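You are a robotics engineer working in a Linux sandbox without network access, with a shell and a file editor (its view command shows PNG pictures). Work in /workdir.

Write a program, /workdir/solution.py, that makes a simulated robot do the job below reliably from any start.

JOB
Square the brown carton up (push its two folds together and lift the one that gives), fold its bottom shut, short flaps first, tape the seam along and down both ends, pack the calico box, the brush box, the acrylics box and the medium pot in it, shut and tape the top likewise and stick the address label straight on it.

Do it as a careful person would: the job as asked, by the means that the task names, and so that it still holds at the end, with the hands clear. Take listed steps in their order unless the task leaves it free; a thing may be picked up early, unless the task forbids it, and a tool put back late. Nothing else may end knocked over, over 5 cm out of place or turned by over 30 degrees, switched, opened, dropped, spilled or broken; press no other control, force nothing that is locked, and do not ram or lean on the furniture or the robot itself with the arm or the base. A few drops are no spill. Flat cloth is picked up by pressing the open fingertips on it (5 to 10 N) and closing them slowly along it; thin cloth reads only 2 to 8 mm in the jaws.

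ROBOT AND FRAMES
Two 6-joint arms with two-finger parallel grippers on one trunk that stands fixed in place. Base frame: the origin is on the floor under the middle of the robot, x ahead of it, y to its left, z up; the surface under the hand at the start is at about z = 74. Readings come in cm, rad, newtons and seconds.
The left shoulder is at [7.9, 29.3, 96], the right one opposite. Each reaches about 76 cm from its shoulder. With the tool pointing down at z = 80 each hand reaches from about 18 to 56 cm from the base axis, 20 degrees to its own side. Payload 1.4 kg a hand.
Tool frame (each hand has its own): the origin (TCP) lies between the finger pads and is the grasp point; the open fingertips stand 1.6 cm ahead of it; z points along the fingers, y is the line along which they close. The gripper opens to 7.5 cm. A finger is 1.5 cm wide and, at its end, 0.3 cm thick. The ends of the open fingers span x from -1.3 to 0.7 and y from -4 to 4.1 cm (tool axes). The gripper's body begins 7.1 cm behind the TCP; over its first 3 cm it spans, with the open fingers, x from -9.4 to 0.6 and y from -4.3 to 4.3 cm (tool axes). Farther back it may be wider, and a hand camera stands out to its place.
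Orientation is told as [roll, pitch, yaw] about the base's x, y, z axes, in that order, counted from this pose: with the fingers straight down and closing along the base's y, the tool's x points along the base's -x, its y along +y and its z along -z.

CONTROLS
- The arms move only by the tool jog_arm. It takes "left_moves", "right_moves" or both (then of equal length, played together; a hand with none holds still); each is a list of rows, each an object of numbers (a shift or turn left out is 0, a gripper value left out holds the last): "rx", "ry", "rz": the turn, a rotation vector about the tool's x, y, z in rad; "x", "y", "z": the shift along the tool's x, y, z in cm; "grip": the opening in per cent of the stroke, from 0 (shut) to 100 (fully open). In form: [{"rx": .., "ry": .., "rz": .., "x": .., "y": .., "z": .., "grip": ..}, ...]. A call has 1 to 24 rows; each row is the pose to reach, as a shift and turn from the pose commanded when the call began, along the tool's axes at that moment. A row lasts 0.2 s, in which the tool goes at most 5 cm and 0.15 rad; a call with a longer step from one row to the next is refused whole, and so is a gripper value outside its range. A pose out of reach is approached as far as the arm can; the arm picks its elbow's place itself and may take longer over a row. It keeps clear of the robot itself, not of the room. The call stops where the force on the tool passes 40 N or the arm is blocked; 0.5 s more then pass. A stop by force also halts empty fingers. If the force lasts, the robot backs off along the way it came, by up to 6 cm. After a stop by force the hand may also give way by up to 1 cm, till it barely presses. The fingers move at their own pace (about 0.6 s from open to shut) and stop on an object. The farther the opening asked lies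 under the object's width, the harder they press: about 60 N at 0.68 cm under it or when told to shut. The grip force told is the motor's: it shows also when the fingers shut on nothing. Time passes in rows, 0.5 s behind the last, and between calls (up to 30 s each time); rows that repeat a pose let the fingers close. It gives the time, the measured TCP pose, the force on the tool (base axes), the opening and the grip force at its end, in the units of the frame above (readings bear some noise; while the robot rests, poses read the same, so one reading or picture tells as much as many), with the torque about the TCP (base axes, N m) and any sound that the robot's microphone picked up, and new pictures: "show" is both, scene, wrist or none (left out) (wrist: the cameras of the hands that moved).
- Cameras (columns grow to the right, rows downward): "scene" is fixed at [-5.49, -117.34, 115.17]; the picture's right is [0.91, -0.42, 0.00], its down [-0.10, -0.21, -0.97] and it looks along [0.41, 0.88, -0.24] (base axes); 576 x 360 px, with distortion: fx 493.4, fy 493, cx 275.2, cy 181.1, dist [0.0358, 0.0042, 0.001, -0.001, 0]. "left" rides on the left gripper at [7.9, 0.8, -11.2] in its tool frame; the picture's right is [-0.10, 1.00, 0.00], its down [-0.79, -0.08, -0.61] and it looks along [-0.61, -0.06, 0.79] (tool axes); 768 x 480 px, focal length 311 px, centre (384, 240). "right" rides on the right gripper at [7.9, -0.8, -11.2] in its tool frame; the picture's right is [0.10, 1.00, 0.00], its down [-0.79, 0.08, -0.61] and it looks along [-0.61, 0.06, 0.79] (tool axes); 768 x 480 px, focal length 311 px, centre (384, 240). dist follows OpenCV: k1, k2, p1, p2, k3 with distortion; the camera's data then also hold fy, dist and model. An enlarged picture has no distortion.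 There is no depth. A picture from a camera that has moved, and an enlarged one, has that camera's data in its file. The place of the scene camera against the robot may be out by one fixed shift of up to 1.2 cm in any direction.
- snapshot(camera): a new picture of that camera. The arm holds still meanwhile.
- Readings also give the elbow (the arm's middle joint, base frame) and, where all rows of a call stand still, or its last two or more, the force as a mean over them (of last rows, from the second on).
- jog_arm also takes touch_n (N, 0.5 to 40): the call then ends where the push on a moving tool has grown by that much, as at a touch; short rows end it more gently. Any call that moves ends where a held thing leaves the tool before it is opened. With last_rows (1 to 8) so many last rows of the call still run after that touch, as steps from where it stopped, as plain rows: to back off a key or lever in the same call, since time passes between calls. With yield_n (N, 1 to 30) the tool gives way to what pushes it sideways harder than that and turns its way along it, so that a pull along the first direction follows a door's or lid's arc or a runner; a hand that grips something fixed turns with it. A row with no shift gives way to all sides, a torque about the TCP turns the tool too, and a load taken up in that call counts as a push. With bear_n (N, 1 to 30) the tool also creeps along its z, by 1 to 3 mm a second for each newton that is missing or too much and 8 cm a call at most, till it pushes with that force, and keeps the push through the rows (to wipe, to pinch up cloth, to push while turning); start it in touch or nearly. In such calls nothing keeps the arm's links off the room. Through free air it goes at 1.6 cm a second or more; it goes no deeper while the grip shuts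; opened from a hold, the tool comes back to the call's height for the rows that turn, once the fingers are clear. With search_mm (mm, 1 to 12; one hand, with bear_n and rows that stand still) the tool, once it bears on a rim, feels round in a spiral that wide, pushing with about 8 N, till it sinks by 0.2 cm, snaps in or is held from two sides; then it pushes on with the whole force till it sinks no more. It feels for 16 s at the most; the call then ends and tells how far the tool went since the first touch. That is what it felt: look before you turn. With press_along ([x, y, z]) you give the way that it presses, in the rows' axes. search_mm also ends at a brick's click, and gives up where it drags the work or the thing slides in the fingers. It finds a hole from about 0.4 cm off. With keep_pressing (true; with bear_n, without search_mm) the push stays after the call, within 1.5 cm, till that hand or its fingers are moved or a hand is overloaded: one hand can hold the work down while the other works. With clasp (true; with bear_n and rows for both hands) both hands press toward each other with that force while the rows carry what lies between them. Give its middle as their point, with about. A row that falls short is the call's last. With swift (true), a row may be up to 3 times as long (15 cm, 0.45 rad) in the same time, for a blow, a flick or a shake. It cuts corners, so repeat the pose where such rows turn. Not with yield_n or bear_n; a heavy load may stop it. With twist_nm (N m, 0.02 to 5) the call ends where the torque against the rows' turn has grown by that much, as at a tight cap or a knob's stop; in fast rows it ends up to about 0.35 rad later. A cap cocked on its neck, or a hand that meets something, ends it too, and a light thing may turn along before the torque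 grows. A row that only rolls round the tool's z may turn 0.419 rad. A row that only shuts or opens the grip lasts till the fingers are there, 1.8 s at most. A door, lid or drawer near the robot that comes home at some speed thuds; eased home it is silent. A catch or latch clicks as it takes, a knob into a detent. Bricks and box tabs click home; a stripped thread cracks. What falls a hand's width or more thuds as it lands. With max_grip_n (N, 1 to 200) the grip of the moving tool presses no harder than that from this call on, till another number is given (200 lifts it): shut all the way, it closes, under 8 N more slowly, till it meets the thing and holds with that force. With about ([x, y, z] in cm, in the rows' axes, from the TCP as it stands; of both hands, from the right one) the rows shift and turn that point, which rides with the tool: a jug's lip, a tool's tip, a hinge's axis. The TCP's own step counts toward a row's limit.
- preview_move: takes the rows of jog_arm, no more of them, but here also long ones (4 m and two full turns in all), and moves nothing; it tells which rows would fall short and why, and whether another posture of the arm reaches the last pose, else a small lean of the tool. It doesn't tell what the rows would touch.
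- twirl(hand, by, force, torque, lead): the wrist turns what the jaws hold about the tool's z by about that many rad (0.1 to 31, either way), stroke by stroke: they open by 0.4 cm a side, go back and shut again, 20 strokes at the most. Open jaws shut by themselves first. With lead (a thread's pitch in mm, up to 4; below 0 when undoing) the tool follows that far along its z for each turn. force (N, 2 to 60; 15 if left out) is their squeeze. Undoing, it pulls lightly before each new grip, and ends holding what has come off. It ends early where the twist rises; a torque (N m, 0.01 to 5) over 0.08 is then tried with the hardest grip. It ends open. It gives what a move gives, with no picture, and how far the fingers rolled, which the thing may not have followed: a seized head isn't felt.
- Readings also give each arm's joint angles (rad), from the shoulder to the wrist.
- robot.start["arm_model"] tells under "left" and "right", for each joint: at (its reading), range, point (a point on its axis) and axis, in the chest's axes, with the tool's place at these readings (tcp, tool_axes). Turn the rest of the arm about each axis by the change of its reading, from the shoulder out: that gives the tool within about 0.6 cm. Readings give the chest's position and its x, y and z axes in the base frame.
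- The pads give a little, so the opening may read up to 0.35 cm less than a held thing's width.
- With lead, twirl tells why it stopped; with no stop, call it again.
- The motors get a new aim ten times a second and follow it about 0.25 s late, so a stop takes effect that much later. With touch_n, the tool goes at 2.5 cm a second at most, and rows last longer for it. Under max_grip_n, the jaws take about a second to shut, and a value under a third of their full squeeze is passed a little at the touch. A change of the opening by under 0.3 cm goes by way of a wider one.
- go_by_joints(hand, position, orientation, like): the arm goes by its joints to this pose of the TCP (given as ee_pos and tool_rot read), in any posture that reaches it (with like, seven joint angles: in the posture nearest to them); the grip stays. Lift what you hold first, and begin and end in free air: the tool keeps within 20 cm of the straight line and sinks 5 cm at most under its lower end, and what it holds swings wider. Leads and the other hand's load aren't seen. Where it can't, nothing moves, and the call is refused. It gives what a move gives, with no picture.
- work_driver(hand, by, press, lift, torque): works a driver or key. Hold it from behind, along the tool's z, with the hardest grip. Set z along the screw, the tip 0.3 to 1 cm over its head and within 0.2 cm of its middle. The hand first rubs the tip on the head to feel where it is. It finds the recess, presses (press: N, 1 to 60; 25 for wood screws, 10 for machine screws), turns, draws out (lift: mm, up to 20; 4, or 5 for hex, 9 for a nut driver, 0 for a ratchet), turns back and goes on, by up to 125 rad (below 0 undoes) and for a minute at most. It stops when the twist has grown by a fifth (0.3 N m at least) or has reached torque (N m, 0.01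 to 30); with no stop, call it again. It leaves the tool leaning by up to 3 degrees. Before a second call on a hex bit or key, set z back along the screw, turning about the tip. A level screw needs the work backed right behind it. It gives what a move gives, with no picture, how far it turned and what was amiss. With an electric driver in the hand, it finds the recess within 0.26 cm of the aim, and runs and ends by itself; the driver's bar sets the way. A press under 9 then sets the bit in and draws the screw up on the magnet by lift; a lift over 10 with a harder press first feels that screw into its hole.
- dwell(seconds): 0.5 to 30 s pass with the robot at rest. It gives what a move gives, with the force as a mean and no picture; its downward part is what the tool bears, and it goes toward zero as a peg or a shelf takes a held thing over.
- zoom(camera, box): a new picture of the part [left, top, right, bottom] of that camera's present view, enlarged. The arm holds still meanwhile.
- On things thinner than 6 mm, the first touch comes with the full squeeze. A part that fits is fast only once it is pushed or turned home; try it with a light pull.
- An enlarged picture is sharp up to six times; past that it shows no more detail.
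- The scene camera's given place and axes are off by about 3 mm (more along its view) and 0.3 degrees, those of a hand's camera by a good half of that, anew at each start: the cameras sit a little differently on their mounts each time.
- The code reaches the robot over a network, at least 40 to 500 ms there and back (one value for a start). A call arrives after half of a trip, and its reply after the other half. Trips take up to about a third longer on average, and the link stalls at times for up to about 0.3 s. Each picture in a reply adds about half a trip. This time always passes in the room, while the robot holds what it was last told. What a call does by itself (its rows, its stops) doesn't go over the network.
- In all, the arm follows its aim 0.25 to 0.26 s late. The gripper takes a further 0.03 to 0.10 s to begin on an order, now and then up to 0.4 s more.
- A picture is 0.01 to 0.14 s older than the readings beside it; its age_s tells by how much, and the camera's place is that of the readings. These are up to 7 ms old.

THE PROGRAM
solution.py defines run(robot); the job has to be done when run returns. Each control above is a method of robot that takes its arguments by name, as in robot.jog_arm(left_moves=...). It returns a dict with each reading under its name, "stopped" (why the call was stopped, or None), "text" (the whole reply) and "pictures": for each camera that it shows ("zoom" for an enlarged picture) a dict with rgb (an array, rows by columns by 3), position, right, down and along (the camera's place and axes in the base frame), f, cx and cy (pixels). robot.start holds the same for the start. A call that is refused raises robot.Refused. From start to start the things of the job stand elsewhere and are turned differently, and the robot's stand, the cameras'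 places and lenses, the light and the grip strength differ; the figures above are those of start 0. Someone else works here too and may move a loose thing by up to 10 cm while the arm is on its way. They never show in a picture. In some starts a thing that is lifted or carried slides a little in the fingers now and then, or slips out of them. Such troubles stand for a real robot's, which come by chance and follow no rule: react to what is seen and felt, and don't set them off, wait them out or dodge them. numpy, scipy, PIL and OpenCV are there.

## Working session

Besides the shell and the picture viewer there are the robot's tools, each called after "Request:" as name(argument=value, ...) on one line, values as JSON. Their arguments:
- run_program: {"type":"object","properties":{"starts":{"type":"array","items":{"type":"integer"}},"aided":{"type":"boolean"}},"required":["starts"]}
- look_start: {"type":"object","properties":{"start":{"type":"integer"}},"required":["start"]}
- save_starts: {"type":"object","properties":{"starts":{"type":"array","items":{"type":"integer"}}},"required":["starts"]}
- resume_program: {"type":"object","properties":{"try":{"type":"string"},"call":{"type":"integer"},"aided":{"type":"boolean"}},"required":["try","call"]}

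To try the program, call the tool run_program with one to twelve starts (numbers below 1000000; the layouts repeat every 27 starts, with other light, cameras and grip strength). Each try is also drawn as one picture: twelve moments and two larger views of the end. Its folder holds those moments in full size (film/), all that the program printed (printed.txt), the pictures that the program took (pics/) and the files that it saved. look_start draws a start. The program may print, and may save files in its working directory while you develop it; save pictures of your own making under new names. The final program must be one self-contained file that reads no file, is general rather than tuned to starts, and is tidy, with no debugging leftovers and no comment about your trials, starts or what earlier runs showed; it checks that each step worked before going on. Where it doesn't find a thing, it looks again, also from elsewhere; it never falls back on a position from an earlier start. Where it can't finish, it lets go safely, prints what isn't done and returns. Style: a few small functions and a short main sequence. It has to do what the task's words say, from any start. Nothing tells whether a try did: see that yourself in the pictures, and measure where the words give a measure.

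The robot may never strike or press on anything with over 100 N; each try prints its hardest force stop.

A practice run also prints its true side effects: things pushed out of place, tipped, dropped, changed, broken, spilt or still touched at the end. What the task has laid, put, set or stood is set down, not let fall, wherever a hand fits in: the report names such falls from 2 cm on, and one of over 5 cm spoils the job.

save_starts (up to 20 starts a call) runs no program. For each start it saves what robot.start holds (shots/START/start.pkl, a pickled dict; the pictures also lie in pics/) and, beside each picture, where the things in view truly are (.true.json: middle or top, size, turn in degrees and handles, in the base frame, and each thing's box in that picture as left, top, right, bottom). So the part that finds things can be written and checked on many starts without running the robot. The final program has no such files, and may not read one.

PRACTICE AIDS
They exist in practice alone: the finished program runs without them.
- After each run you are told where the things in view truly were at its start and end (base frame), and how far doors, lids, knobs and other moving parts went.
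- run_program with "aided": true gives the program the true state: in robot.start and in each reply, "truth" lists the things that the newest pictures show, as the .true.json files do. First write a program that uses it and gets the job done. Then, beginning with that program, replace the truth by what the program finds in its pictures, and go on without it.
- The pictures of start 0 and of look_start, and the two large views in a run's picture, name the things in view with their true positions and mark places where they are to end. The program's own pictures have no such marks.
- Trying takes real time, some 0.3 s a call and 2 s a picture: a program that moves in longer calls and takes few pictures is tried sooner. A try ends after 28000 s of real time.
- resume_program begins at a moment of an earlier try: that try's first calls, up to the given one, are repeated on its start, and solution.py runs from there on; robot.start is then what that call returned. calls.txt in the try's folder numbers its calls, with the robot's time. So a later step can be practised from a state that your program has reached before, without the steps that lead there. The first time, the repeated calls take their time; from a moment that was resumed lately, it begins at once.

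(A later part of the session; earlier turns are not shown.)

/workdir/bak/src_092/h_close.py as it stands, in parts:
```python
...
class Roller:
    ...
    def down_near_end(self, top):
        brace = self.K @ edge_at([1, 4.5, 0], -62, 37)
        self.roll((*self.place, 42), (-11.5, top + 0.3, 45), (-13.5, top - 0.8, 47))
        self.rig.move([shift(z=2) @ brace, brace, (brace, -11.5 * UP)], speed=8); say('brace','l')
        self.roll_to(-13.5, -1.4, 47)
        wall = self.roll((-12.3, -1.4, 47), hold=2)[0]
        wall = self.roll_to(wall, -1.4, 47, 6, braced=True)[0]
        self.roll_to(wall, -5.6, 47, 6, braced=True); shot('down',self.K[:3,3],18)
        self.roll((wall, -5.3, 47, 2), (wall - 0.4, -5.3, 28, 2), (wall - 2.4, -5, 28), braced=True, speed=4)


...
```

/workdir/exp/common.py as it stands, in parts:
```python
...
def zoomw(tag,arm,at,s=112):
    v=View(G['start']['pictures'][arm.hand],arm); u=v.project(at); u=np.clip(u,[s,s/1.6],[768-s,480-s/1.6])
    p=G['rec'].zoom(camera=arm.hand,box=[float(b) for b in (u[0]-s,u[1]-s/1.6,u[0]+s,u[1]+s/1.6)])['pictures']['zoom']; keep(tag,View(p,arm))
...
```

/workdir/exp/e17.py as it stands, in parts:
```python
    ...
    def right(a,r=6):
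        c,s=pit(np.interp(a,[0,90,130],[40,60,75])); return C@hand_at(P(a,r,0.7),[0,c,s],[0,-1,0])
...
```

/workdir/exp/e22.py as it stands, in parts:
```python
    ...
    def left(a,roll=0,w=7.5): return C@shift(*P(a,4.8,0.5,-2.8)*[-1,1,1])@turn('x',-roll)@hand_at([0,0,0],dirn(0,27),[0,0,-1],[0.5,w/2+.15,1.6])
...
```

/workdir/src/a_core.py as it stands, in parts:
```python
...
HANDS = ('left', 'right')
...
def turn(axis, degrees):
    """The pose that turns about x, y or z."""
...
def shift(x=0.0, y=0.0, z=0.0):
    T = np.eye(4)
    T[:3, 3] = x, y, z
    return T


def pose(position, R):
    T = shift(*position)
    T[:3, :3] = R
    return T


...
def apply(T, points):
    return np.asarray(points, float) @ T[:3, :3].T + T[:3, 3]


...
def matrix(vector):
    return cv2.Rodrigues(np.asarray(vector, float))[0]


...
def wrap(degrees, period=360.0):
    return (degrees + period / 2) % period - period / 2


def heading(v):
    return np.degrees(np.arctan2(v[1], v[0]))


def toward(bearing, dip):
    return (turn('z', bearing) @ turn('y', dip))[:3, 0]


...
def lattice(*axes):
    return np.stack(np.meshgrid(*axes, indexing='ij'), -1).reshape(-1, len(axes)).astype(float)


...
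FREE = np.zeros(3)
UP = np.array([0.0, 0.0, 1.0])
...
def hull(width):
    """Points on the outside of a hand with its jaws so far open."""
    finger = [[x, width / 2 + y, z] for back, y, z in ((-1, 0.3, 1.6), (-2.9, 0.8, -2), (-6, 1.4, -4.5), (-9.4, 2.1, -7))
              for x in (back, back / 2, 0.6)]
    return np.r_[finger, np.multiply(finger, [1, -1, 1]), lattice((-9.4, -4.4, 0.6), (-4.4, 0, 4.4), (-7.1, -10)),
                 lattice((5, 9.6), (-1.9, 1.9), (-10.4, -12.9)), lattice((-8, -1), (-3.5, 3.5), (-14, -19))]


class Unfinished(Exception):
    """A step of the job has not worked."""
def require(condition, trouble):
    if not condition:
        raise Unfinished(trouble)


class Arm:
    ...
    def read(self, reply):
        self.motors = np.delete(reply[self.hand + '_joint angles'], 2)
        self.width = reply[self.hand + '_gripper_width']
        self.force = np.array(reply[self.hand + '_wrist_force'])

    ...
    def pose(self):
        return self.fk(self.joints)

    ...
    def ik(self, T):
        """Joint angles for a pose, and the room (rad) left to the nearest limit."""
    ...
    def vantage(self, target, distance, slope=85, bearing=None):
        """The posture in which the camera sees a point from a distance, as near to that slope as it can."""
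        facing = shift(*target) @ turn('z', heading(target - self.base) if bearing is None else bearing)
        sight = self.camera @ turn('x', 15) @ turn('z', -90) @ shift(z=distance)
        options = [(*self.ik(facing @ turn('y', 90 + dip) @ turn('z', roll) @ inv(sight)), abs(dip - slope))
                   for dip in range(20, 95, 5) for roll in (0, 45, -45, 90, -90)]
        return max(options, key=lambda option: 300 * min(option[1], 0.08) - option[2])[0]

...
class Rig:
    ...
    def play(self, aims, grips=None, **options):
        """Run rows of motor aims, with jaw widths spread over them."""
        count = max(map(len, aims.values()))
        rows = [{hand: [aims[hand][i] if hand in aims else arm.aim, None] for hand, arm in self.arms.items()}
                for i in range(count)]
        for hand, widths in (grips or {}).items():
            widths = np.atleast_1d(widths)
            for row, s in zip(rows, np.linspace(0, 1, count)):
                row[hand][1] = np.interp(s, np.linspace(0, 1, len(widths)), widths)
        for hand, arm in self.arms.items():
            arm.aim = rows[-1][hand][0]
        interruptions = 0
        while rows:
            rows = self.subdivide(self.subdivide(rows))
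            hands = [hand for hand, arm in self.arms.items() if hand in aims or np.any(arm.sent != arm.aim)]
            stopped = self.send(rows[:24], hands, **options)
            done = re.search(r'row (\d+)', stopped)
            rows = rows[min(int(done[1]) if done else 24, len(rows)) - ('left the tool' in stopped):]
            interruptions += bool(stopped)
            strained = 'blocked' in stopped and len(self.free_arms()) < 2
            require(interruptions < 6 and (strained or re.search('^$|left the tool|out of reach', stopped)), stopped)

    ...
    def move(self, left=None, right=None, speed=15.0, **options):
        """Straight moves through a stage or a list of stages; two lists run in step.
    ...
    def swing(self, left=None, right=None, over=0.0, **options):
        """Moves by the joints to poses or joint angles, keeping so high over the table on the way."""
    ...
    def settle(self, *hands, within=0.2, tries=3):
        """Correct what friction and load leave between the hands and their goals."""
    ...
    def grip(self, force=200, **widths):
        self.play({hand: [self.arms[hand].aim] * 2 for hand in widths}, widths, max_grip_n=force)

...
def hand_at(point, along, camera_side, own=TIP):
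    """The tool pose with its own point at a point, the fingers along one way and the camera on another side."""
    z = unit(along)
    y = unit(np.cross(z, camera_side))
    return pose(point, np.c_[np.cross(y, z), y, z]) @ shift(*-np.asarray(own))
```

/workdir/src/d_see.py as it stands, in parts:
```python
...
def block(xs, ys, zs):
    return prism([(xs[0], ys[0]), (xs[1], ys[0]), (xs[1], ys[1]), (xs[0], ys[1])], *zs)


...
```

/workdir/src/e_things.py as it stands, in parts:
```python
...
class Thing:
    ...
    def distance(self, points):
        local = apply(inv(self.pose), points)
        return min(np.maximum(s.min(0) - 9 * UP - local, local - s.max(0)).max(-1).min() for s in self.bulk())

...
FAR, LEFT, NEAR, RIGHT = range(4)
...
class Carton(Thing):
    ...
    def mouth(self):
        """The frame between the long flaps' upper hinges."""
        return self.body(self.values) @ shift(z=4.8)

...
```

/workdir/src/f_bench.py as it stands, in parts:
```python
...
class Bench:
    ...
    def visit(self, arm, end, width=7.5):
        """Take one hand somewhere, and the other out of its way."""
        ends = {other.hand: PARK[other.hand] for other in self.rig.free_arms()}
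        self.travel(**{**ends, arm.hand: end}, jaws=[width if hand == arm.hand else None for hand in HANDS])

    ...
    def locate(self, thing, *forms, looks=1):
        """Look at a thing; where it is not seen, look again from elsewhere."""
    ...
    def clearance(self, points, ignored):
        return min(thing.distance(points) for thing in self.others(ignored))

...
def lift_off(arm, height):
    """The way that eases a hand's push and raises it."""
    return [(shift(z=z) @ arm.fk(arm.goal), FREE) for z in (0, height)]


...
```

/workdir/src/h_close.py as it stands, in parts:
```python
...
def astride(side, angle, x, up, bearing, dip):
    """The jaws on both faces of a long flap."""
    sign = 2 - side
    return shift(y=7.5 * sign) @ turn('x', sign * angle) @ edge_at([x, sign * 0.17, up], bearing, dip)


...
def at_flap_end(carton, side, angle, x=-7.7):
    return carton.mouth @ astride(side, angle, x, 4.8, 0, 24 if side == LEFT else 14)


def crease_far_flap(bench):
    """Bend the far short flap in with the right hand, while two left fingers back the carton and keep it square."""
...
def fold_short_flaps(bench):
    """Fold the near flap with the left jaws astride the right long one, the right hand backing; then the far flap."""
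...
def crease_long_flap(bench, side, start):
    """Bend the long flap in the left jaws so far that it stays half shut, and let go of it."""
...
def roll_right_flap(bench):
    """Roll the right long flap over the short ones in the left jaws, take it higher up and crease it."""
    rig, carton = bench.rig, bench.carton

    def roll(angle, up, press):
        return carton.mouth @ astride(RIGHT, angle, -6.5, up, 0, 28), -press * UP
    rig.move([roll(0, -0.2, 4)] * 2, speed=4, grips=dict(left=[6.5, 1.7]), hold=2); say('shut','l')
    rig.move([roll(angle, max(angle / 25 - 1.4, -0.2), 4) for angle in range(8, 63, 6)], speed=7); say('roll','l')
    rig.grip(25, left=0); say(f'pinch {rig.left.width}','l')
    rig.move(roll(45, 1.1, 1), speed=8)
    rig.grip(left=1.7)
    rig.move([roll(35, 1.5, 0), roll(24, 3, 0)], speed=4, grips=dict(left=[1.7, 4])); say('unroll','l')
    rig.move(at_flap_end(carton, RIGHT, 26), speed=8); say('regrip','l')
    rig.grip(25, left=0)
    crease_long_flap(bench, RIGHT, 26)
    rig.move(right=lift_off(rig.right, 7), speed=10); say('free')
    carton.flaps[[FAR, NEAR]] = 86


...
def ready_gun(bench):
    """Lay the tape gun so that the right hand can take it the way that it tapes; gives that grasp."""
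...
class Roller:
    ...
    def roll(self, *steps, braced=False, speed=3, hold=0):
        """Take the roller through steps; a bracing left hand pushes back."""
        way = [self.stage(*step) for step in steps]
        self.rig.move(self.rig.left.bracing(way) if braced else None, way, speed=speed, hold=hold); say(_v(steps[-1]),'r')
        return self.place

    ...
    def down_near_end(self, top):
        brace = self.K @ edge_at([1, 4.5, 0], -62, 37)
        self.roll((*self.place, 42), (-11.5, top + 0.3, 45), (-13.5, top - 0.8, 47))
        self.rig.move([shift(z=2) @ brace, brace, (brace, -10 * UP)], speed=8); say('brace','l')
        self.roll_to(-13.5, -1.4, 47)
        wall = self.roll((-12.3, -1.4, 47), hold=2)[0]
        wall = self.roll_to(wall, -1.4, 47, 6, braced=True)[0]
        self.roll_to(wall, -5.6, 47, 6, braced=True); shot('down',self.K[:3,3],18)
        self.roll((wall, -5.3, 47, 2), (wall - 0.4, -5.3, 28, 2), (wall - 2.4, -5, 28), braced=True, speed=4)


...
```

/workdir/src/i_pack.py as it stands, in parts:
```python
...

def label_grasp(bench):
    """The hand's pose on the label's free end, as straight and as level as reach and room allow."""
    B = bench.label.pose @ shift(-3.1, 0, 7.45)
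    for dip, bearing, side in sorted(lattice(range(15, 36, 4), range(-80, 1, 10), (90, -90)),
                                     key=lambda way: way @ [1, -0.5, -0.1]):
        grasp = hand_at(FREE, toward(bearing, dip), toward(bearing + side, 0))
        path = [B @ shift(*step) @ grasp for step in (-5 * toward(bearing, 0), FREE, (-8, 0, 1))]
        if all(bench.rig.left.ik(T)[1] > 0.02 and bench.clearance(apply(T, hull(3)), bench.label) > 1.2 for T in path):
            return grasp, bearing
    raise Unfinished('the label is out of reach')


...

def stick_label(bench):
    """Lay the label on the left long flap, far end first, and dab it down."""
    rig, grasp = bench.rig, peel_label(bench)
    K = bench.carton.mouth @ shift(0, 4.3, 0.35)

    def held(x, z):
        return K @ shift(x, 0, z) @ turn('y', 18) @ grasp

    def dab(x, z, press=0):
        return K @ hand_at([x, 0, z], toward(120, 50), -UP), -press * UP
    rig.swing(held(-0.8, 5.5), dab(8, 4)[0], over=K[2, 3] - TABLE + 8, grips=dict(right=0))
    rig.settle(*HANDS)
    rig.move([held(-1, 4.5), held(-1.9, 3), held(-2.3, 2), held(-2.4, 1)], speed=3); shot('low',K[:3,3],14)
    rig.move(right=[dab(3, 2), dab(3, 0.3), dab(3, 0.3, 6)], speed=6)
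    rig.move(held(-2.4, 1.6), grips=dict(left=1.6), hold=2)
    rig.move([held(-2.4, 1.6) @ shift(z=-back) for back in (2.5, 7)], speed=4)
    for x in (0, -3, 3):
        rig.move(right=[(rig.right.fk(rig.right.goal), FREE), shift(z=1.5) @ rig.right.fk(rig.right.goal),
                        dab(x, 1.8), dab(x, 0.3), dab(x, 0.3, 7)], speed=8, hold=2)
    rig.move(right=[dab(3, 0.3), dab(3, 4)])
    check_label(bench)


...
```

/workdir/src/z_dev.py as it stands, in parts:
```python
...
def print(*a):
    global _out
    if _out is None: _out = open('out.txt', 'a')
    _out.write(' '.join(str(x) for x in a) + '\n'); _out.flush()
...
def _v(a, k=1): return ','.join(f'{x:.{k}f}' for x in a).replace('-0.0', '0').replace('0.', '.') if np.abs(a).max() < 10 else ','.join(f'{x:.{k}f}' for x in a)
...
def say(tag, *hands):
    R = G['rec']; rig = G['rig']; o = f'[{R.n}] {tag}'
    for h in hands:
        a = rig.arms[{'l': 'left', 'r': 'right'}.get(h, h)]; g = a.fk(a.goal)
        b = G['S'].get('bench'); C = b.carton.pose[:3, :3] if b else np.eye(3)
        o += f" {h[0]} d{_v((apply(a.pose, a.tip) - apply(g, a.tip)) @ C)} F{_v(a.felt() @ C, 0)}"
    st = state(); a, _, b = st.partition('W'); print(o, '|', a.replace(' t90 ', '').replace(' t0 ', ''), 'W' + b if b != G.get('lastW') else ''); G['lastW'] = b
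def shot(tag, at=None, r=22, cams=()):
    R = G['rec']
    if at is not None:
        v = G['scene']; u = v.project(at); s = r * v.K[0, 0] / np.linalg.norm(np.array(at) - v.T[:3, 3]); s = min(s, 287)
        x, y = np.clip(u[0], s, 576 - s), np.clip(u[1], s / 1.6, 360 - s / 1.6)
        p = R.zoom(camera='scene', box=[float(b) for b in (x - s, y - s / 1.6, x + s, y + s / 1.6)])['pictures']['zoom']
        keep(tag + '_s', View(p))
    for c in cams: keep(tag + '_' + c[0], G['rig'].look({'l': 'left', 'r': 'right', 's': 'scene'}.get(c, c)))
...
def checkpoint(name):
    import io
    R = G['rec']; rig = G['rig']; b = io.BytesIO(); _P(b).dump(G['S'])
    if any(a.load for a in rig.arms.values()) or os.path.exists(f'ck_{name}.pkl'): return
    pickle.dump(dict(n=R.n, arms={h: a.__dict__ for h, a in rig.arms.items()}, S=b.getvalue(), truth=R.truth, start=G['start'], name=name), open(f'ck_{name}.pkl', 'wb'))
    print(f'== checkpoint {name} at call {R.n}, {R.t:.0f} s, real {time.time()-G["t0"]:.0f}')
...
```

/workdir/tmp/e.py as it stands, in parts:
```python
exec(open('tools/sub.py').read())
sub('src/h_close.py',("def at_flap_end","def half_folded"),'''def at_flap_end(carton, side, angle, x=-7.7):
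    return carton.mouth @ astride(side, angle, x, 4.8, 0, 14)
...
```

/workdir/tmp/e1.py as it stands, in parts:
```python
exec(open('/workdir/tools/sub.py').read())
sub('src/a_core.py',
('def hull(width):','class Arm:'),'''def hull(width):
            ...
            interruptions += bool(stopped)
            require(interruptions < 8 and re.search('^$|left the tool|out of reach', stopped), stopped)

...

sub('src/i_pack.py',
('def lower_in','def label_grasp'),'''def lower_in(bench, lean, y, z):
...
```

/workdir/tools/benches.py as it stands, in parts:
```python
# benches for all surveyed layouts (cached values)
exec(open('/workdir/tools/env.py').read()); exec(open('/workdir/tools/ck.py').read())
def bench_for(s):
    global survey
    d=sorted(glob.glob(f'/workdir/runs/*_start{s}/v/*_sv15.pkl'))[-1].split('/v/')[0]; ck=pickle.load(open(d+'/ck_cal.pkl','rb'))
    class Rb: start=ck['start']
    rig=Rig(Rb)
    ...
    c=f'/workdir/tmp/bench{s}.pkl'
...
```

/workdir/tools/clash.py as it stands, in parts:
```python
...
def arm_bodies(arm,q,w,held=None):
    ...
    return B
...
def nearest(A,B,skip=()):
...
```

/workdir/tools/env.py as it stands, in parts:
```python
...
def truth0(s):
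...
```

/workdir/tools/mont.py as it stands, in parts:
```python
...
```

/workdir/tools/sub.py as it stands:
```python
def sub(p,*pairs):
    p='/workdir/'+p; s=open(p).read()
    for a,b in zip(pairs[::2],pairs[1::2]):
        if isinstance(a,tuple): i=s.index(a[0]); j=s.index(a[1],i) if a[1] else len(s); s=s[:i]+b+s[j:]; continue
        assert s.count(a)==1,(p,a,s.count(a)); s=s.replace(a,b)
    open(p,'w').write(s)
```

View /workdir/tmp/a.png

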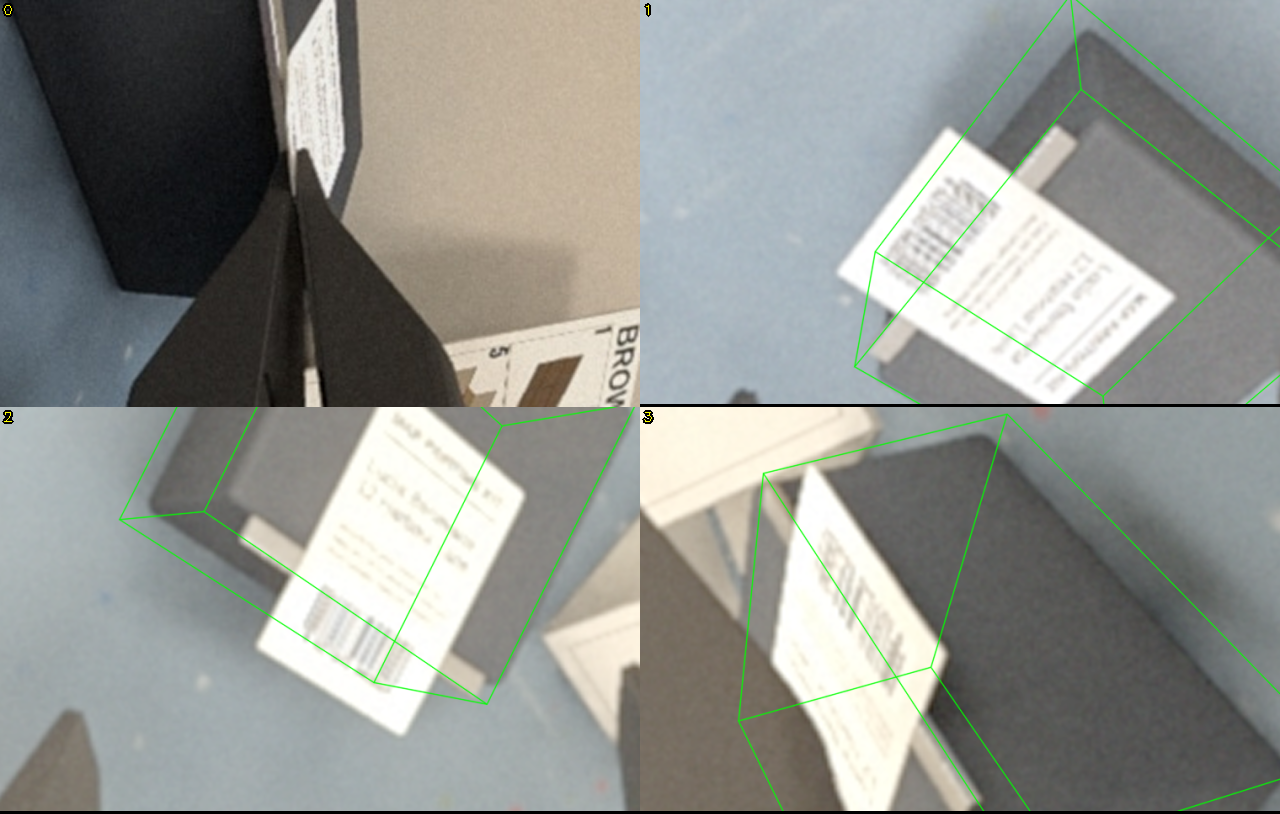

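```bash
cd /workdir && cat > tmp/p.py <<'E'
exec(open('tools/sub.py').read())
sub('src/h_close.py',
("    rig.move(roll(45, 1.1, 1), speed=8)", "    rig.grip(25, left=0)\n    crease_long_flap(bench, RIGHT"),
"""    rig.move([roll(45, 1.1, 1), roll(30, 1.3, 0)], speed=8); say('unroll','l')
    rig.grip(left=1)
    rig.move(roll(30, 3.6, 0), speed=5); say('up','l')
    rig.grip(left=3.5)
    rig.move(at_flap_end(carton, RIGHT, 28), speed=8); say('regrip','l')
""",
"crease_long_flap(bench, RIGHT, 26)","crease_long_flap(bench, RIGHT, 28)",
"(brace, -10 * UP)", "(brace, -11.5 * UP)",
"24 if side == LEFT else 14","19 if side == LEFT else 14")
sub('src/a_core.py',"interruptions < 6","interruptions < 8")
sub('src/i_pack.py',
("def label_grasp(bench):","def stick_label"),
'''def peeling_way(bench):
    """The hand's way to the label's free end and off its feeder, as straight and as level as reach and room allow."""
    B = bench.label.pose @ shift(-3.6, 0, 7.45)
    for dip, bearing, side in sorted(lattice(range(15, 40, 4), range(-70, 1, 10), (90, -90)),
                                     key=lambda way: way @ [1, -0.5, -0.05]):
        grasp = hand_at(FREE, toward(bearing, dip), toward(bearing + side, 0))
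        way = [B @ shift(*step) @ grasp for step in (-4 * toward(bearing, 5), FREE, (-3, 0, 1), (-5, 0, 4), (-6, 0, 9))]
        hand = np.concatenate([apply(T, hull(3)) for T in way])
        if all(bench.rig.left.ik(T)[1] > 0.02 for T in way[:4]) and bench.label.distance(hand[:, :]) > -9 \\
                and bench.clearance(hand, bench.label) > 1.2:
            return way, hand_at(FREE, toward(bearing, 0), toward(bearing + side, 0))
    raise Unfinished('the label is out of reach')


def peel_label(bench):
    """Pinch the label's free end and draw it off its feeder; gives the hand's pose on it."""
    rig = bench.rig
    bench.locate(bench.label)
    way, grasp = peeling_way(bench)
    bench.visit(rig.left, way[0], 3)
    rig.settle('left')
    rig.move(way[1], speed=4, hold=2)
    rig.grip(10, left=0); say(f'pinch {rig.left.width}','l'); shot('pinch',cams='l')
    rig.move(way[2:], speed=4); shot('peeled',cams='l')
    return grasp


''')
E
python3 tmp/p.py; cat > tmp/q.py <<'E'
exec(open('tools/benches.py').read())
for f in('body','clash'): exec(open(f'/workdir/tools/{f}.py').read())
np.set_printoptions(precision=1)
b=bench_for(4); b.things=b.things[:3]; a=b.rig.left
for s in range(27):
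  t=truth0(s)['address label']; b.label.values=np.r_[t['centre'][:2],t['yaw']+90]; o=[]
  F={'f':(Cvx(block((-1.3,9.7),(-5.6,5.6),(0,7.4))),b.label.pose)}
  for v in ((45.7,-15,-42),(45,-13,-44),(47,-14,-36)):
    b.carton.values=np.r_[v,90,90,90,90,90,3]
    try: w,g=peeling_way(b)
    except Unfinished: o.append('NONE'); continue
    be=heading(g[:3,2]); B=arm_bodies(a,a.ik(w[1])[0],3); d=nearest({k:B[k] for k in('finA','finB','body','cam')},F)[0]
    K=b.carton.mouth@shift(0,4.3,.35); T=K@shift(-2.9,0,1)@turn('y',33)@g; E={'c':(Cvx(block((-11.35,11.35),(-7.85,7.85),(0,10.3))),b.carton.pose),**F}
    n=nearest(arm_bodies(a,a.ik(T)[0],0),E,('tipA','tipB'))
    o.append(f'b{be:.0f} d{np.degrees(np.arcsin(-w[1][2,2])):.0f} s{wrap(heading(g[:3,0])-be):.0f} f{d:.1f} lay {a.ik(T)[1]:.2f} {n[0]:.1f}{n[1]}')
  if 'b0 d1' not in o[0] or 'b0 d1' not in o[1] or s<2: print(s,' | '.join(o))
E
python3 tmp/q.py
```

```text
0 b0 d15 s90 f5.2 lay 0.55 2.3finB | b0 d15 s90 f5.2 lay 0.51 2.3finB | b0 d15 s90 f5.2 lay 0.61 2.3finB
1 b0 d15 s90 f5.2 lay 0.55 2.3finB | b0 d15 s90 f5.2 lay 0.51 2.3finB | b0 d15 s90 f5.2 lay 0.61 2.3finB
3 b0 d15 s90 f5.2 lay 0.55 2.3finB | b-10 d15 s90 f5.0 lay 0.46 2.1body | b-10 d15 s90 f5.0 lay 0.57 2.1body
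4 b-70 d15 s-90 f0.3 lay -0.98 -0.1finA | b-50 d31 s-90 f2.6 lay 0.44 0.9finA | b-40 d35 s-90 f3.6 lay 0.65 1.2finA
5 b-10 d15 s90 f5.0 lay 0.50 2.1body | b-20 d19 s90 f4.1 lay 0.42 1.7body | b-10 d15 s90 f5.0 lay 0.57 2.1body
6 b0 d27 s90 f5.7 lay 0.55 2.3finB | b-40 d15 s90 f4.7 lay 0.28 1.5finB | b-30 d15 s90 f5.1 lay 0.48 1.6body
7 b-30 d15 s90 f5.1 lay 0.41 1.6body | b-40 d15 s90 f4.7 lay 0.28 1.5finB | b-30 d15 s90 f5.1 lay 0.48 1.6body
8 b0 d15 s90 f5.2 lay 0.55 2.3finB | b-10 d15 s90 f5.0 lay 0.46 2.1body | b0 d15 s90 f5.2 lay 0.61 2.3finB
10 b-60 d15 s90 f3.5 lay 0.08 0.9finB | b-70 d15 s90 f2.8 lay -0.75 0.6finB | b-60 d15 s90 f3.5 lay 0.27 0.9finB
11 b-40 d15 s90 f4.7 lay 0.35 1.5finB | b-50 d15 s90 f4.1 lay 0.15 1.2finB | b-40 d15 s90 f4.7 lay 0.44 1.5finB
13 b-50 d15 s90 f4.1 lay 0.26 1.2finB | b-50 d15 s90 f4.1 lay 0.15 1.2finB | b-50 d15 s90 f4.1 lay 0.37 1.2finB
17 b-40 d15 s90 f4.7 lay 0.35 1.5finB | b-50 d15 s90 f4.1 lay 0.15 1.2finB | b-30 d15 s-90 f4.3 lay 0.60 1.4finA
20 b-50 d15 s90 f4.1 lay 0.26 1.2finB | b-60 d15 s90 f3.5 lay -0.11 0.9finB | b-50 d15 s90 f4.1 lay 0.37 1.2finB
21 b-40 d15 s90 f4.7 lay 0.35 1.5finB | b-50 d15 s90 f4.1 lay 0.15 1.2finB | b-40 d15 s90 f4.7 lay 0.44 1.5finB
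22 b0 d15 s90 f5.2 lay 0.55 2.3finB | b-10 d15 s90 f5.0 lay 0.46 2.1body | b0 d15 s90 f5.2 lay 0.61 2.3finB
26 b-40 d15 s90 f4.7 lay 0.35 1.5finB | b-50 d15 s90 f4.1 lay 0.15 1.2finB | b-50 d15 s90 f4.1 lay 0.37 1.2finB
```

```bash
cd /workdir && cat > tmp/p.py <<'E'
exec(open('tools/sub.py').read())
sub('src/i_pack.py',
("def peeling_way(bench):","    def dab("),
'''def peeling_way(bench):
    """The hand's way to the label's free end and off its feeder, as straight and as level as reach and room allow.

    Also gives the hand's pose in the frame of a label that it is about to lay down."""
    B = bench.label.pose @ shift(-3.6, 0, 7.45)
    for dip, bearing, side in sorted(lattice(range(15, 44, 4), range(-60, 1, 10), (90, -90)),
                                     key=lambda option: option @ [1, -0.5, -0.1]):
        level, across = hand_at(FREE, toward(bearing, 0), toward(bearing + side, 0)), toward(bearing + 90, 0)
        grasp, laying = (pose(FREE, matrix(np.radians(tilt))) @ level for tilt in (dip * across, 15 * across + [0, 18, 0]))
        way = [B @ shift(*step) @ grasp for step in (-4 * toward(bearing, 5), FREE, (-3, 0, 1), (-5, 0, 4), (-6, 0, 9))]
        if all(bench.rig.left.ik(T)[1] > 0.02 and bench.clearance(apply(T, hull(3)), bench.label) > 1.2 for T in way[:4]):
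            return way, laying
    raise Unfinished('the label is out of reach')


def peel_label(bench):
    """Pinch the label's free end and draw it off its feeder; gives the hand's pose for laying it down."""
    rig = bench.rig
    bench.locate(bench.label)
    way, laying = peeling_way(bench)
    bench.visit(rig.left, way[0], 3)
    rig.settle('left')
    rig.move(way[1], speed=4, hold=2)
    rig.grip(10, left=0); say(f'pinch {rig.left.width} {_v(way[1][:3,2]@bench.label.pose[:3,:3],2)}','l'); shot('pinch',cams='l')
    require(rig.left.width < 0.25, 'the fingers do not shut on the label')
    rig.move(way[2:], speed=4); shot('peeled',cams='l')
    return laying


def stick_label(bench):
    """Lay the label on the left long flap, far end first, and dab it down."""
    rig, laying = bench.rig, peel_label(bench)
    K = bench.carton.mouth @ shift(0, 4.3, 0.35)

    def held(x, z):
        return K @ shift(x, 0, z) @ laying

''',
"held(-0.8, 5.5)","held(-1.4, 5.8)",
"[held(-1, 4.5), held(-1.9, 3), held(-2.3, 2), held(-2.4, 1)]","[held(-1.6, 4.7), held(-2.5, 3), held(-2.9, 2), held(-3, 1)]",
"rig.move(held(-2.4, 1.6), grips","rig.move(held(-3, 1.6), grips",
"[held(-2.4, 1.6) @ shift","[held(-3, 1.6) @ shift",
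"    rig.settle(*HANDS)\n    rig.move([held","    rig.settle(*HANDS); shot('hover',K[:3,3],14,cams='r')\n    rig.move([held")
E
python3 tmp/p.py; sed -i "s/@turn('y',33)@g/@g/; s/be=heading(g\[:3,2\])/be=wrap(heading(w[1][:3,2])-b.label.values[2])/" tmp/q.py; python3 tmp/q.py | grep -v '^\(3\|8\|22\|26\|21\) '; cat exp/f1.py; ./mk exp/f1.py runs/093_start31/ck_stand1.pkl
```

```text
0 b0 d15 s90 f5.2 lay 0.55 2.3finB | b0 d15 s90 f5.2 lay 0.51 2.3finB | b0 d15 s90 f5.2 lay 0.61 2.3finB
1 b0 d15 s90 f5.2 lay 0.55 2.3finB | b0 d15 s90 f5.2 lay 0.51 2.3finB | b0 d15 s90 f5.2 lay 0.61 2.3finB
4 b-40 d31 s-87 f3.5 lay 0.73 1.7finA | b-50 d31 s-87 f2.6 lay 0.54 1.5finA | b-40 d35 s-87 f3.6 lay 0.80 1.7finA
5 b-10 d15 s91 f5.0 lay 0.46 2.2body | b-20 d19 s92 f4.1 lay 0.33 1.9body | b-10 d15 s91 f5.0 lay 0.53 2.2body
6 b0 d27 s90 f5.7 lay 0.55 2.3finB | b-40 d15 s93 f4.7 lay 0.09 1.9finB | b-30 d15 s92 f5.1 lay 0.35 1.9body
7 b-30 d15 s92 f5.1 lay 0.28 1.9body | b-40 d15 s93 f4.7 lay 0.09 1.9finB | b-30 d15 s92 f5.1 lay 0.35 1.9body
10 b-60 d15 s93 f3.5 lay -0.26 1.5finB | b-60 d23 s93 f3.5 lay -0.41 1.5finB | b-60 d15 s93 f3.5 lay -0.10 1.5finB
11 b-40 d15 s93 f4.7 lay 0.16 1.9finB | b-50 d15 s93 f4.1 lay -0.11 1.7finB | b-40 d15 s93 f4.7 lay 0.25 1.9finB
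13 b-50 d15 s93 f4.1 lay -0.01 1.7finB | b-50 d15 s93 f4.1 lay -0.11 1.7finB | b-50 d15 s93 f4.1 lay 0.11 1.7finB
17 b-40 d15 s93 f4.7 lay 0.16 1.9finB | b-50 d15 s93 f4.1 lay -0.11 1.7finB | b-40 d19 s93 f4.7 lay 0.25 1.9finB
20 b-50 d15 s93 f4.1 lay -0.01 1.7finB | b-60 d15 s93 f3.5 lay -0.41 1.5finB | b-50 d15 s93 f4.1 lay 0.11 1.7finB
def experiment(rig,S):
    global take_gun
    def take_gun(b): raise Abort()
    steps(rig,S,'bottom')
10:32:33
## dry resume
   close_carton>fold_short_flaps 105 rC 0.3 body-carton10 @2/2
   close_carton>fold_short_flaps 106 rC 0.3 body-carton10 @2/10
   close_carton>roll_right_flap 110 lC -0.0 body-carton4 @20/20
   close_carton>bar_long_flaps>travel>swing 137 LR 2.0 tipB-stalk @6/11
   close_carton>bar_long_flaps 138 LR 2.2 tipA-body @2/15; lC -0.1 body-carton4 @14/15
EXC Abort() experiment:1947 > steps:1942 > persevere:1739 > <lambda>:1726 > close_carton:1588 > take_gun:1946
end 142 calls 113 s real 3 cpu 3
```

```bash
cd /workdir && cat > tmp/p.py <<'E'
exec(open('tools/sub.py').read())
sub('src/i_pack.py',
("        level, across = hand_at","        way = [B @"),
'''        grasp, laying = (hand_at(FREE, toward(bearing, d), toward(bearing + side, 0)) for d in (dip, 33 + bearing / 3))
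''')
E
python3 tmp/p.py; python3 tmp/q.py | grep -v '^\(0\|1\|3\|8\|22\|26\|21\|17\) ';./mk exp/f1.py runs/093_start31/ck_stand1.pkl nodry
```

```text
4 b-40 d31 s-90 f3.5 lay 0.69 1.5finA | b-50 d31 s-90 f2.6 lay 0.45 1.2finA | b-40 d35 s-90 f3.6 lay 0.78 1.5finA
5 b-10 d15 s90 f5.0 lay 0.42 1.8body | b-20 d19 s90 f4.1 lay 0.27 1.1body | b-10 d15 s90 f5.0 lay 0.48 1.8body
6 b0 d27 s90 f5.7 lay 0.55 2.3finB | b-40 d15 s90 f4.7 lay 0.05 0.8body | b-30 d15 s90 f5.1 lay 0.27 0.7body
7 b-30 d15 s90 f5.1 lay 0.21 0.7body | b-40 d15 s90 f4.7 lay 0.05 0.8body | b-30 d15 s90 f5.1 lay 0.27 0.7body
10 b-60 d15 s90 f3.5 lay -0.19 0.8finB | b-60 d23 s90 f3.5 lay -0.34 0.8finB | b-60 d15 s90 f3.5 lay -0.05 0.8finB
11 b-40 d15 s90 f4.7 lay 0.11 0.8body | b-50 d15 s90 f4.1 lay -0.09 1.2body | b-40 d15 s90 f4.7 lay 0.17 0.8body
13 b-50 d15 s90 f4.1 lay -0.01 1.2body | b-50 d15 s90 f4.1 lay -0.09 1.2body | b-50 d15 s90 f4.1 lay 0.08 1.2body
20 b-50 d15 s90 f4.1 lay -0.01 1.2body | b-60 d15 s90 f3.5 lay -0.34 0.8finB | b-50 d15 s90 f4.1 lay 0.08 1.2body
10:32:51
```

Request:
resume_program(try="093_start31", call=98, aided=true)

```text
start 31: the program ran to its end; ended at 460 s after 77 calls; force stops 0; side effects: kit carton front bottom is still touched; kit carton back bottom is still touched; picture: runs/094_start31/film.png
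truly, at the start (base frame, cm): brown carton middle [51.8, -21.8, 74.2], turned -84.0 degrees; calico box middle [42.9, -4.7, 75.8], turned 13.0 degrees; brown carton inside top [47.6, -22.2, 81.8], turned -84.0 degrees; brush box middle [41.3, 4.4, 75.0], turned 34.0 degrees; acrylics box middle [39.2, 19.9, 75.7], turned 48.0 degrees; medium pot middle [54.2, 11.6, 75.9], turned -47.0 degrees; address label middle [61.1, 2.8, 81.5], turned -57.0 degrees; used flat brush middle [25.1, 47.0, 84.6], turned -45.0 degrees; used round brush middle [24.1, 46.7, 84.1], turned -45.0 degrees; used filbert brush middle [25.2, 48.2, 83.6], turned -45.0 degrees; brown brush pot middle [23.3, 48.8, 80.2], turned -45.0 degrees; brown carton left bottom flap middle [43.2, -19.2, 74.8], turned to 0.0 degrees (shut 90.0, open 0.0); brown carton front bottom flap middle [43.2, -22.7, 74.2], turned to 0.0 degrees (shut 90.0, open 0.0); brown carton left wall middle [51.4, -18.3, 74.8], turned to 2.0 degrees (shut 90.0, open 0.0); brown carton back bottom flap middle [44.9, -37.6, 75.1], turned to 0.0 degrees (shut 90.0, open 0.0); brown carton right bottom flap middle [45.7, -41.1, 74.4], turned to -0.0 degrees (shut 90.0, open 0.0)
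truly, at the end (base frame, cm): brown carton middle [41.1, -19.5, 86.4], turned -43.0 degrees; calico box middle [29.4, 14.1, 75.8], turned 89.0 degrees; brown carton inside top [46.3, -14.0, 90.6], turned -43.0 degrees; brush box middle [41.3, 4.4, 75.0], turned 34.0 degrees; medium pot middle [54.2, 11.6, 75.9], turned -47.0 degrees; address label middle [61.1, 2.8, 81.5], turned -57.0 degrees; brown carton front bottom flap middle [43.7, -16.8, 91.2], turned to 90.3 degrees (shut 90.0, open 0.0); brown carton back bottom flap middle [48.6, -10.8, 91.3], turned to 88.1 degrees (shut 90.0, open 0.0); brown carton right bottom flap middle [51.4, -18.9, 90.8], turned to 90.0 degrees (shut 90.0, open 0.0); brown carton left bottom flap middle [40.9, -8.6, 90.8], turned to 90.0 degrees (shut 90.0, open 0.0); brown carton back wall middle [51.3, -8.0, 86.4], turned to 88.2 degrees (shut 90.0, open 0.0); brown carton right wall middle [54.3, -21.5, 86.4], turned to 91.8 degrees (shut 90.0, open 0.0); brown carton left wall middle [38.0, -6.1, 86.4], turned to 91.8 degrees (shut 90.0, open 0.0); brown carton front top flap middle [41.2, -19.4, 77.8], turned to 2.2 degrees (shut 90.0, open 0.0); brown carton back top flap middle [51.2, -8.1, 77.8], turned to 1.1 degrees (shut 90.0, open 0.0); brown carton right top flap middle [54.3, -21.5, 78.1], turned to 0.0 degrees (shut 90.0, open 0.0)
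truly, parts that move: brown carton left bottom flap turns from 90 (shut) to 0 (open) degrees: 0 at the start, -2.1 to 106.8 on the way, 90 at the end; brown carton front bottom flap turns from 90 (shut) to 0 (open) degrees: 0 at the start, 0 to 90.3 on the way, 90.3 at the end; brown carton left wall turns from 90 (shut) to 0 (open) degrees: 2 at the start, 2 to 135 on the way, 91.8 at the end; brown carton back bottom flap turns from 90 (shut) to 0 (open) degrees: 0 at the start, -1.4 to 88.1 on the way, 88.1 at the end; brown carton right bottom flap turns from 90 (shut) to 0 (open) degrees: -0 at the start, -0 to 113.1 on the way, 90 at the end; brown carton left top flap turns from 90 (shut) to 0 (open) degrees: 0 at the start, -0.9 to 0 on the way, -0.9 at the end; brown carton front top flap turns from 90 (shut) to 0 (open) degrees: 0 at the start, 0 to 2.2 on the way, 2.2 at the end; brown carton back wall turns from 90 (shut) to 0 (open) degrees: 178 at the start, 45 to 178 on the way, 88.2 at the end
```

```bash
cd /workdir && ./lg
```

```text
10:39:54
## runs/094_start31
== stand1 at call 100, 260 s
[104] far l d-.1,.0,-.2 F-1,0,1 r d-.4,-.1,-.1 F1,-0,-2 | C.2,-.3 y-1 W91 F 113 0 1 -0
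[107] back l d-.2,-.4,0 F2,0,-1 r d0,-.4,-.5 F-0,0,1 | C.2,.1 y-0 W87 F 59 -0 1 -0
[108] near l d.0,.1,.1 F2,-0,-6 r d.3,-.1,-.5 F-0,-0,1 | C.4,.3 y-1 W88 F 59 -0 93 -0
[110] both l d.0,.1,-.1 F2,-0,-6 r d-.5,-.1,-.7 F0,-0,-2 | C.4,.3 y-1 W88 F 99 -0 95 -0
[111] shut l d-.4,.1,-.9 F-1,0,-3 | C.4,.3 y-1 W88 F 99 -0 106 -0
[112] roll l d-.3,-.4,.4 F-1,1,-2 | C.4,.6 y-4 W91 F 100 -0 90 47
[113] pinch 0.31 l d-.3,-.2,-.2 F-1,0,-3 | C.4,.5 y-4 W91 F 101 -0 90 59
[114] unroll l d.0,-.2,-.2 F-3,1,1 | C.4,.3 y-3 W91 F 100 -0 86 28
[116] up l d-.5,-.1,-1.7 F-3,1,3 | C.1,1.0 y-9 W92 F 101 -0 85 21
[118] regrip l d-1.0,-1.0,-2.3 F-0,2,2 | C-1.2,1.5 y-10 t91  W92 F 101 -0 80 12
[120] 77 l d-.6,-1.1,.8 F2,0,-1 r d-.7,1.4,.3 F1,-2,-3 | C-.6,2.3 y-5 t94  W92 F 113 -1 86 57
[122] open l d-.2,-.3,-.4 F-3,1,1 | C-.3,1.0 y-3 W90 F 92 -1 84 29
[123] off l d.2,-.6,.8 F-4,2,0 | C-.2,1.0 y-3 
[124] free | C-.2,1.0 y-3 W90 F 85 -1 84 29
[126] fc  s0.94 45.8,-14.0,-44.1,90.5 87,0,87,29 err -.3,-.3,.5,.2 90 F 85 -1 84 29
Mishap: the right flap does not stay over the short ones.
   at [126] close_carton>fold_long_flaps
[134] fc  s0.92 46.2,-14.1,-44.5,90.7 87,-1,73,29 err .1,-.3,.2,.4 90 F 85 -1 84 29
[139] back l d-.1,0,-.3 F-1,0,1 r d-.1,-.1,-.4 F0,-0,1 | C-.3,.2 y-0 
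[140] near l d-.3,0,-.8 F1,-0,-4 r d-.2,.0,-.4 F0,-0,2 | C-.3,.2 y-0 W90 F 85 -1 106 29
[142] both l d-.3,0,-.9 F1,-0,-4 r d0,-.4,-.7 F-0,-0,-2 | C-.3,.2 y-0 W90 F 101 -1 107 29
[143] shut l d-.4,.3,-1.1 F0,-0,-4 | C-.3,-.1 y0 W89 F 100 -1 107 12
[144] roll l d-.5,-1.1,.6 F0,1,-3 | C-.3,.2 y-1 W90 F 100 -1 88 48
[145] pinch 0.28 l d-.5,-.7,-.1 F1,0,-4 | C-.4,.2 y-1 W90 F 101 -1 89 60
[146] unroll l d-.2,-.5,-.4 F-0,1,0 | C-.3,.2 y-0 W90 F 99 -1 85 29
[148] up l d0,-.2,-.3 F-3,1,1 | C-.3,.3 y-1 W90 F 99 -1 83 29
[150] regrip l d-.1,0,-.5 F-1,0,1 | C-.3,.3 y-1 W90 F 100 -1 83 29
[152] 77 l d-.2,-.4,.1 F0,0,-2 r d-.2,-.7,-.6 F0,0,-2 | C-.4,.4 y-1 W92 F 99 -1 88 76
[154] open l d0,0,-.1 F-1,0,0 | C-.4,.3 y-1 W92 F 100 -1 83 37
[155] off l d.1,-.6,.7 F-3,2,-0 | t90  
[156] free | C-.4,.4 y-1 W92 F 88 -1 83 36
[158] fc  s0.94 46.0,-13.8,-44.9,91.6 90,0,87,36 err -.2,-.2,.6,.1 92 F 88 -1 83 36
[161] pinch 0.31 l d.1,.0,-.1 F-3,-0,1 | C.1,.2 y0 W92 F 88 0 83 36
[164] first l d.2,.2,0 F-4,-1,-3 r d0,.2,-.4 F-0,-0,-7 | C.2,.4 y1 W91 F 90 1 90 90
[165] 77 l d.0,.3,.0 F-2,-1,-2 r d.1,0,-.3 F-0,-0,-8 | C.1,.3 y2 W92 F 90 77 90 90
[167] open l d0,.3,-.2 F-3,-1,1 | C.1,.3 y2 W92 F 90 38 90 90
[168] off l d.1,.4,.7 F1,-1,-2 | C.1,.3 y2 
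[170] fc  s0.89 46.0,-13.9,-43.2,92.6 91,37,91,93 err -.2,-.3,-.1,.7 92 F 90 38 90 90
   tip 5.4,-2.7,.0
[172] 90 l d-.1,.1,.3 F-1,-0,-9 r d-.1,-.1,-.4 F-0,-0,-7 | C0,.3 y-0 W92 F 90 88 90 90
[175] fc  s0.73 45.9,-14.1,-42.7,91.4 97,92,95,93 err -.2,-.3,.6,-.4 92 F 90 88 90 90
   tip .5,-2.0,.2
== fold1 at call 175, 459 s
EXC Abort() experiment:1946 > steps:1941 > persevere:1738 > <lambda>:1725 > close_carton:1588 > take_gun:1945
end 175 calls 459 s real 181 cpu 13
```

```bash
cd /workdir && cat > exp/w1.py <<'E'
def experiment(rig,S):
    bench=S['bench']; carton=bench.carton
    ready_gun(bench); crease_far_flap(bench); fold_short_flaps(bench); checkpoint('both')
    def roll(angle, up, press):
        return carton.mouth @ astride(RIGHT, angle, -6.5, up, 0, 28), -press * UP
    P=apply(carton.mouth,[-7,-6.5,1])
    rig.move([roll(0, -0.2, 4)] * 2, speed=4, grips=dict(left=[6.5, 1.7]), hold=2); say('shut','l'); shot('shut',P,7)
    rig.move([roll(angle, max(angle / 25 - 1.4, -0.2), 4) for angle in range(8, 63, 6)], speed=7); say('roll','l'); shot('roll',P,7)
    rig.grip(25, left=0); say(f'pinch {rig.left.width}','l')
    rig.move([roll(45, 1.1, 1), roll(30, 1.3, 0)], speed=8); say('unroll','l'); shot('unroll',P,7)
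    rig.grip(left=1)
    rig.move(roll(30, 3.6, 0), speed=5); say('up','l'); shot('up',P,7)
    rig.grip(left=3.5); say('open','l')
    rig.move(right=lift_off(rig.right, 7), speed=10); say('free','l')
    rig.swing(right=rig.right.vantage(P,24,60,carton.values[2]+200),over=28); zoomw('z',rig.right,P,100); say('look','l')
E
./mk exp/w1.py runs/093_start31/ck_stand1.pkl
```

```text
10:40:49
## dry resume
   fold_short_flaps 105 rC 0.3 body-carton10 @2/2
   fold_short_flaps 106 rC 0.3 body-carton10 @2/10
    110 lC -0.0 body-carton4 @20/20
   <module>>swing 117 LR -0.8 j5-body @14/18
end 120 calls 58 s real 2 cpu 3
```

```bash
cd /workdir && sed -i 's/vantage(P,24,60,carton.values\[2\]+200)/vantage(P,30,42,carton.values[2]+178)/;s/P,100)/P,80)/' exp/w1.py; ./mk exp/w1.py runs/093_start31/ck_stand1.pkl
```

```text
10:40:58
## dry resume
   fold_short_flaps 105 rC 0.3 body-carton10 @2/2
   fold_short_flaps 106 rC 0.3 body-carton10 @2/10
    110 lC -0.0 body-carton4 @20/20
end 119 calls 52 s real 2 cpu 3
```

Request:
resume_program(try="093_start31", call=98, aided=true)

```text
start 31: the program ran to its end; ended at 310 s after 26 calls; force stops 0; side effects: kit carton left bottom is still touched; kit carton front bottom is still touched; picture: runs/095_start31/film.png
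truly, at the start (base frame, cm): brown carton middle [51.8, -21.8, 74.2], turned -84.0 degrees; calico box middle [42.9, -4.7, 75.8], turned 13.0 degrees; brown carton inside top [47.6, -22.2, 81.8], turned -84.0 degrees; brush box middle [41.3, 4.4, 75.0], turned 34.0 degrees; acrylics box middle [39.2, 19.9, 75.7], turned 48.0 degrees; medium pot middle [54.2, 11.6, 75.9], turned -47.0 degrees; address label middle [61.1, 2.8, 81.5], turned -57.0 degrees; used flat brush middle [25.1, 47.0, 84.6], turned -45.0 degrees; used round brush middle [24.1, 46.7, 84.1], turned -45.0 degrees; used filbert brush middle [25.2, 48.2, 83.6], turned -45.0 degrees; brown brush pot middle [23.3, 48.8, 80.2], turned -45.0 degrees; brown carton left bottom flap middle [43.2, -19.2, 74.8], turned to 0.0 degrees (shut 90.0, open 0.0); brown carton front bottom flap middle [43.2, -22.7, 74.2], turned to 0.0 degrees (shut 90.0, open 0.0); brown carton left wall middle [51.4, -18.3, 74.8], turned to 2.0 degrees (shut 90.0, open 0.0); brown carton back bottom flap middle [44.9, -37.6, 75.1], turned to 0.0 degrees (shut 90.0, open 0.0); brown carton right bottom flap middle [45.7, -41.1, 74.4], turned to -0.0 degrees (shut 90.0, open 0.0)
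truly, at the end (base frame, cm): brown carton middle [41.3, -18.7, 87.1], turned -50.0 degrees; calico box middle [29.4, 14.1, 75.8], turned 89.0 degrees; brown carton inside top [47.3, -13.8, 91.1], turned -50.0 degrees; brush box middle [41.3, 4.4, 75.0], turned 34.0 degrees; acrylics box middle [39.2, 19.9, 75.7], turned 48.0 degrees; medium pot middle [54.2, 11.6, 75.9], turned -47.0 degrees; address label middle [61.1, 2.8, 81.5], turned -57.0 degrees; brown carton front bottom flap middle [42.6, -17.8, 95.5], turned to 20.8 degrees (shut 90.0, open 0.0); brown carton left bottom flap middle [42.6, -7.8, 91.8], turned to 84.5 degrees (shut 90.0, open 0.0); brown carton left wall middle [39.9, -5.0, 87.1], turned to 92.3 degrees (shut 90.0, open 0.0); brown carton right bottom flap middle [51.7, -19.3, 91.3], turned to 87.8 degrees (shut 90.0, open 0.0); brown carton front top flap middle [40.9, -18.8, 78.5], turned to 0.0 degrees (shut 90.0, open 0.0); brown carton back bottom flap middle [53.1, -8.4, 95.2], turned to -0.0 degrees (shut 90.0, open 0.0); brown carton back wall middle [52.7, -8.5, 86.6], turned to 87.7 degrees (shut 90.0, open 0.0); brown carton right wall middle [54.1, -22.2, 86.6], turned to 92.3 degrees (shut 90.0, open 0.0); brown carton back top flap middle [52.3, -8.5, 78.0], turned to 0.1 degrees (shut 90.0, open 0.0)
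truly, parts that move: brown carton left bottom flap turns from 90 (shut) to 0 (open) degrees: 0 at the start, 0 to 107 on the way, 84.5 at the end; brown carton front bottom flap turns from 90 (shut) to 0 (open) degrees: 0 at the start, 0 to 58.8 on the way, 20.8 at the end; brown carton left wall turns from 90 (shut) to 0 (open) degrees: 2 at the start, 2 to 92.3 on the way, 92.3 at the end; brown carton back bottom flap turns from 90 (shut) to 0 (open) degrees: 0 at the start, 0 to 0 on the way, -0 at the end; brown carton right bottom flap turns from 90 (shut) to 0 (open) degrees: -0 at the start, -0 to 113.6 on the way, 87.8 at the end; brown carton right wall turns from 90 (shut) to 0 (open) degrees: 92.2 at the start, 87 to 92.4 on the way, 92.3 at the end; brown carton right top flap turns from 90 (shut) to 0 (open) degrees: 0 at the start, 0 to 0 on the way, 0 at the end; brown carton front top flap turns from 90 (shut) to 0 (open) degrees: 0.1 at the start, -0.2 to 0.5 on the way, 0 at the end
```

```bash
cd /workdir && ./show 3 560 '11[2-9]*' > /dev/null;  ./lg | tail -11; python3 tools/mont.py tmp/a.png 3 560 $(ls runs/095*/v/*.jpg | tail -5)
```

```text
[110] both l d-.2,.1,-.3 F2,-0,-5 r d-.5,-.1,-.4 F0,-0,-2 | t90  W88 F 95 -0 98 -0
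== both at call 110, 288 s
[111] shut l d-.3,.0,-.9 F-1,0,-3 | t90  W88 F 97 -0 107 -0
[113] roll l d-.3,-.4,.3 F-2,1,-2 | t90  W91 F 99 -0 90 47
[115] pinch 0.31 l d-.2,0,-.2 F-0,0,-3 | t90  W91 F 100 -0 90 59
[116] unroll l d0,-.2,-.2 F-2,1,1 | t90  W91 F 99 -0 86 28
[119] up l d-.5,0,-1.7 F-3,1,2 | t90  W92 F 100 -0 84 22
[121] open l d-.7,-.4,-1.3 F2,0,-1 | t90  W92 F 100 -0 84 21
[122] free l d-.6,-.4,-1.2 F2,-0,-1 | t91  W92 F 88 -0 85 21
[124] look l d-.6,-.4,-1.0 F2,-0,-1 | t92  W92 F 88 -0 84 21
end 124 calls 310 s real 69 cpu 2
```

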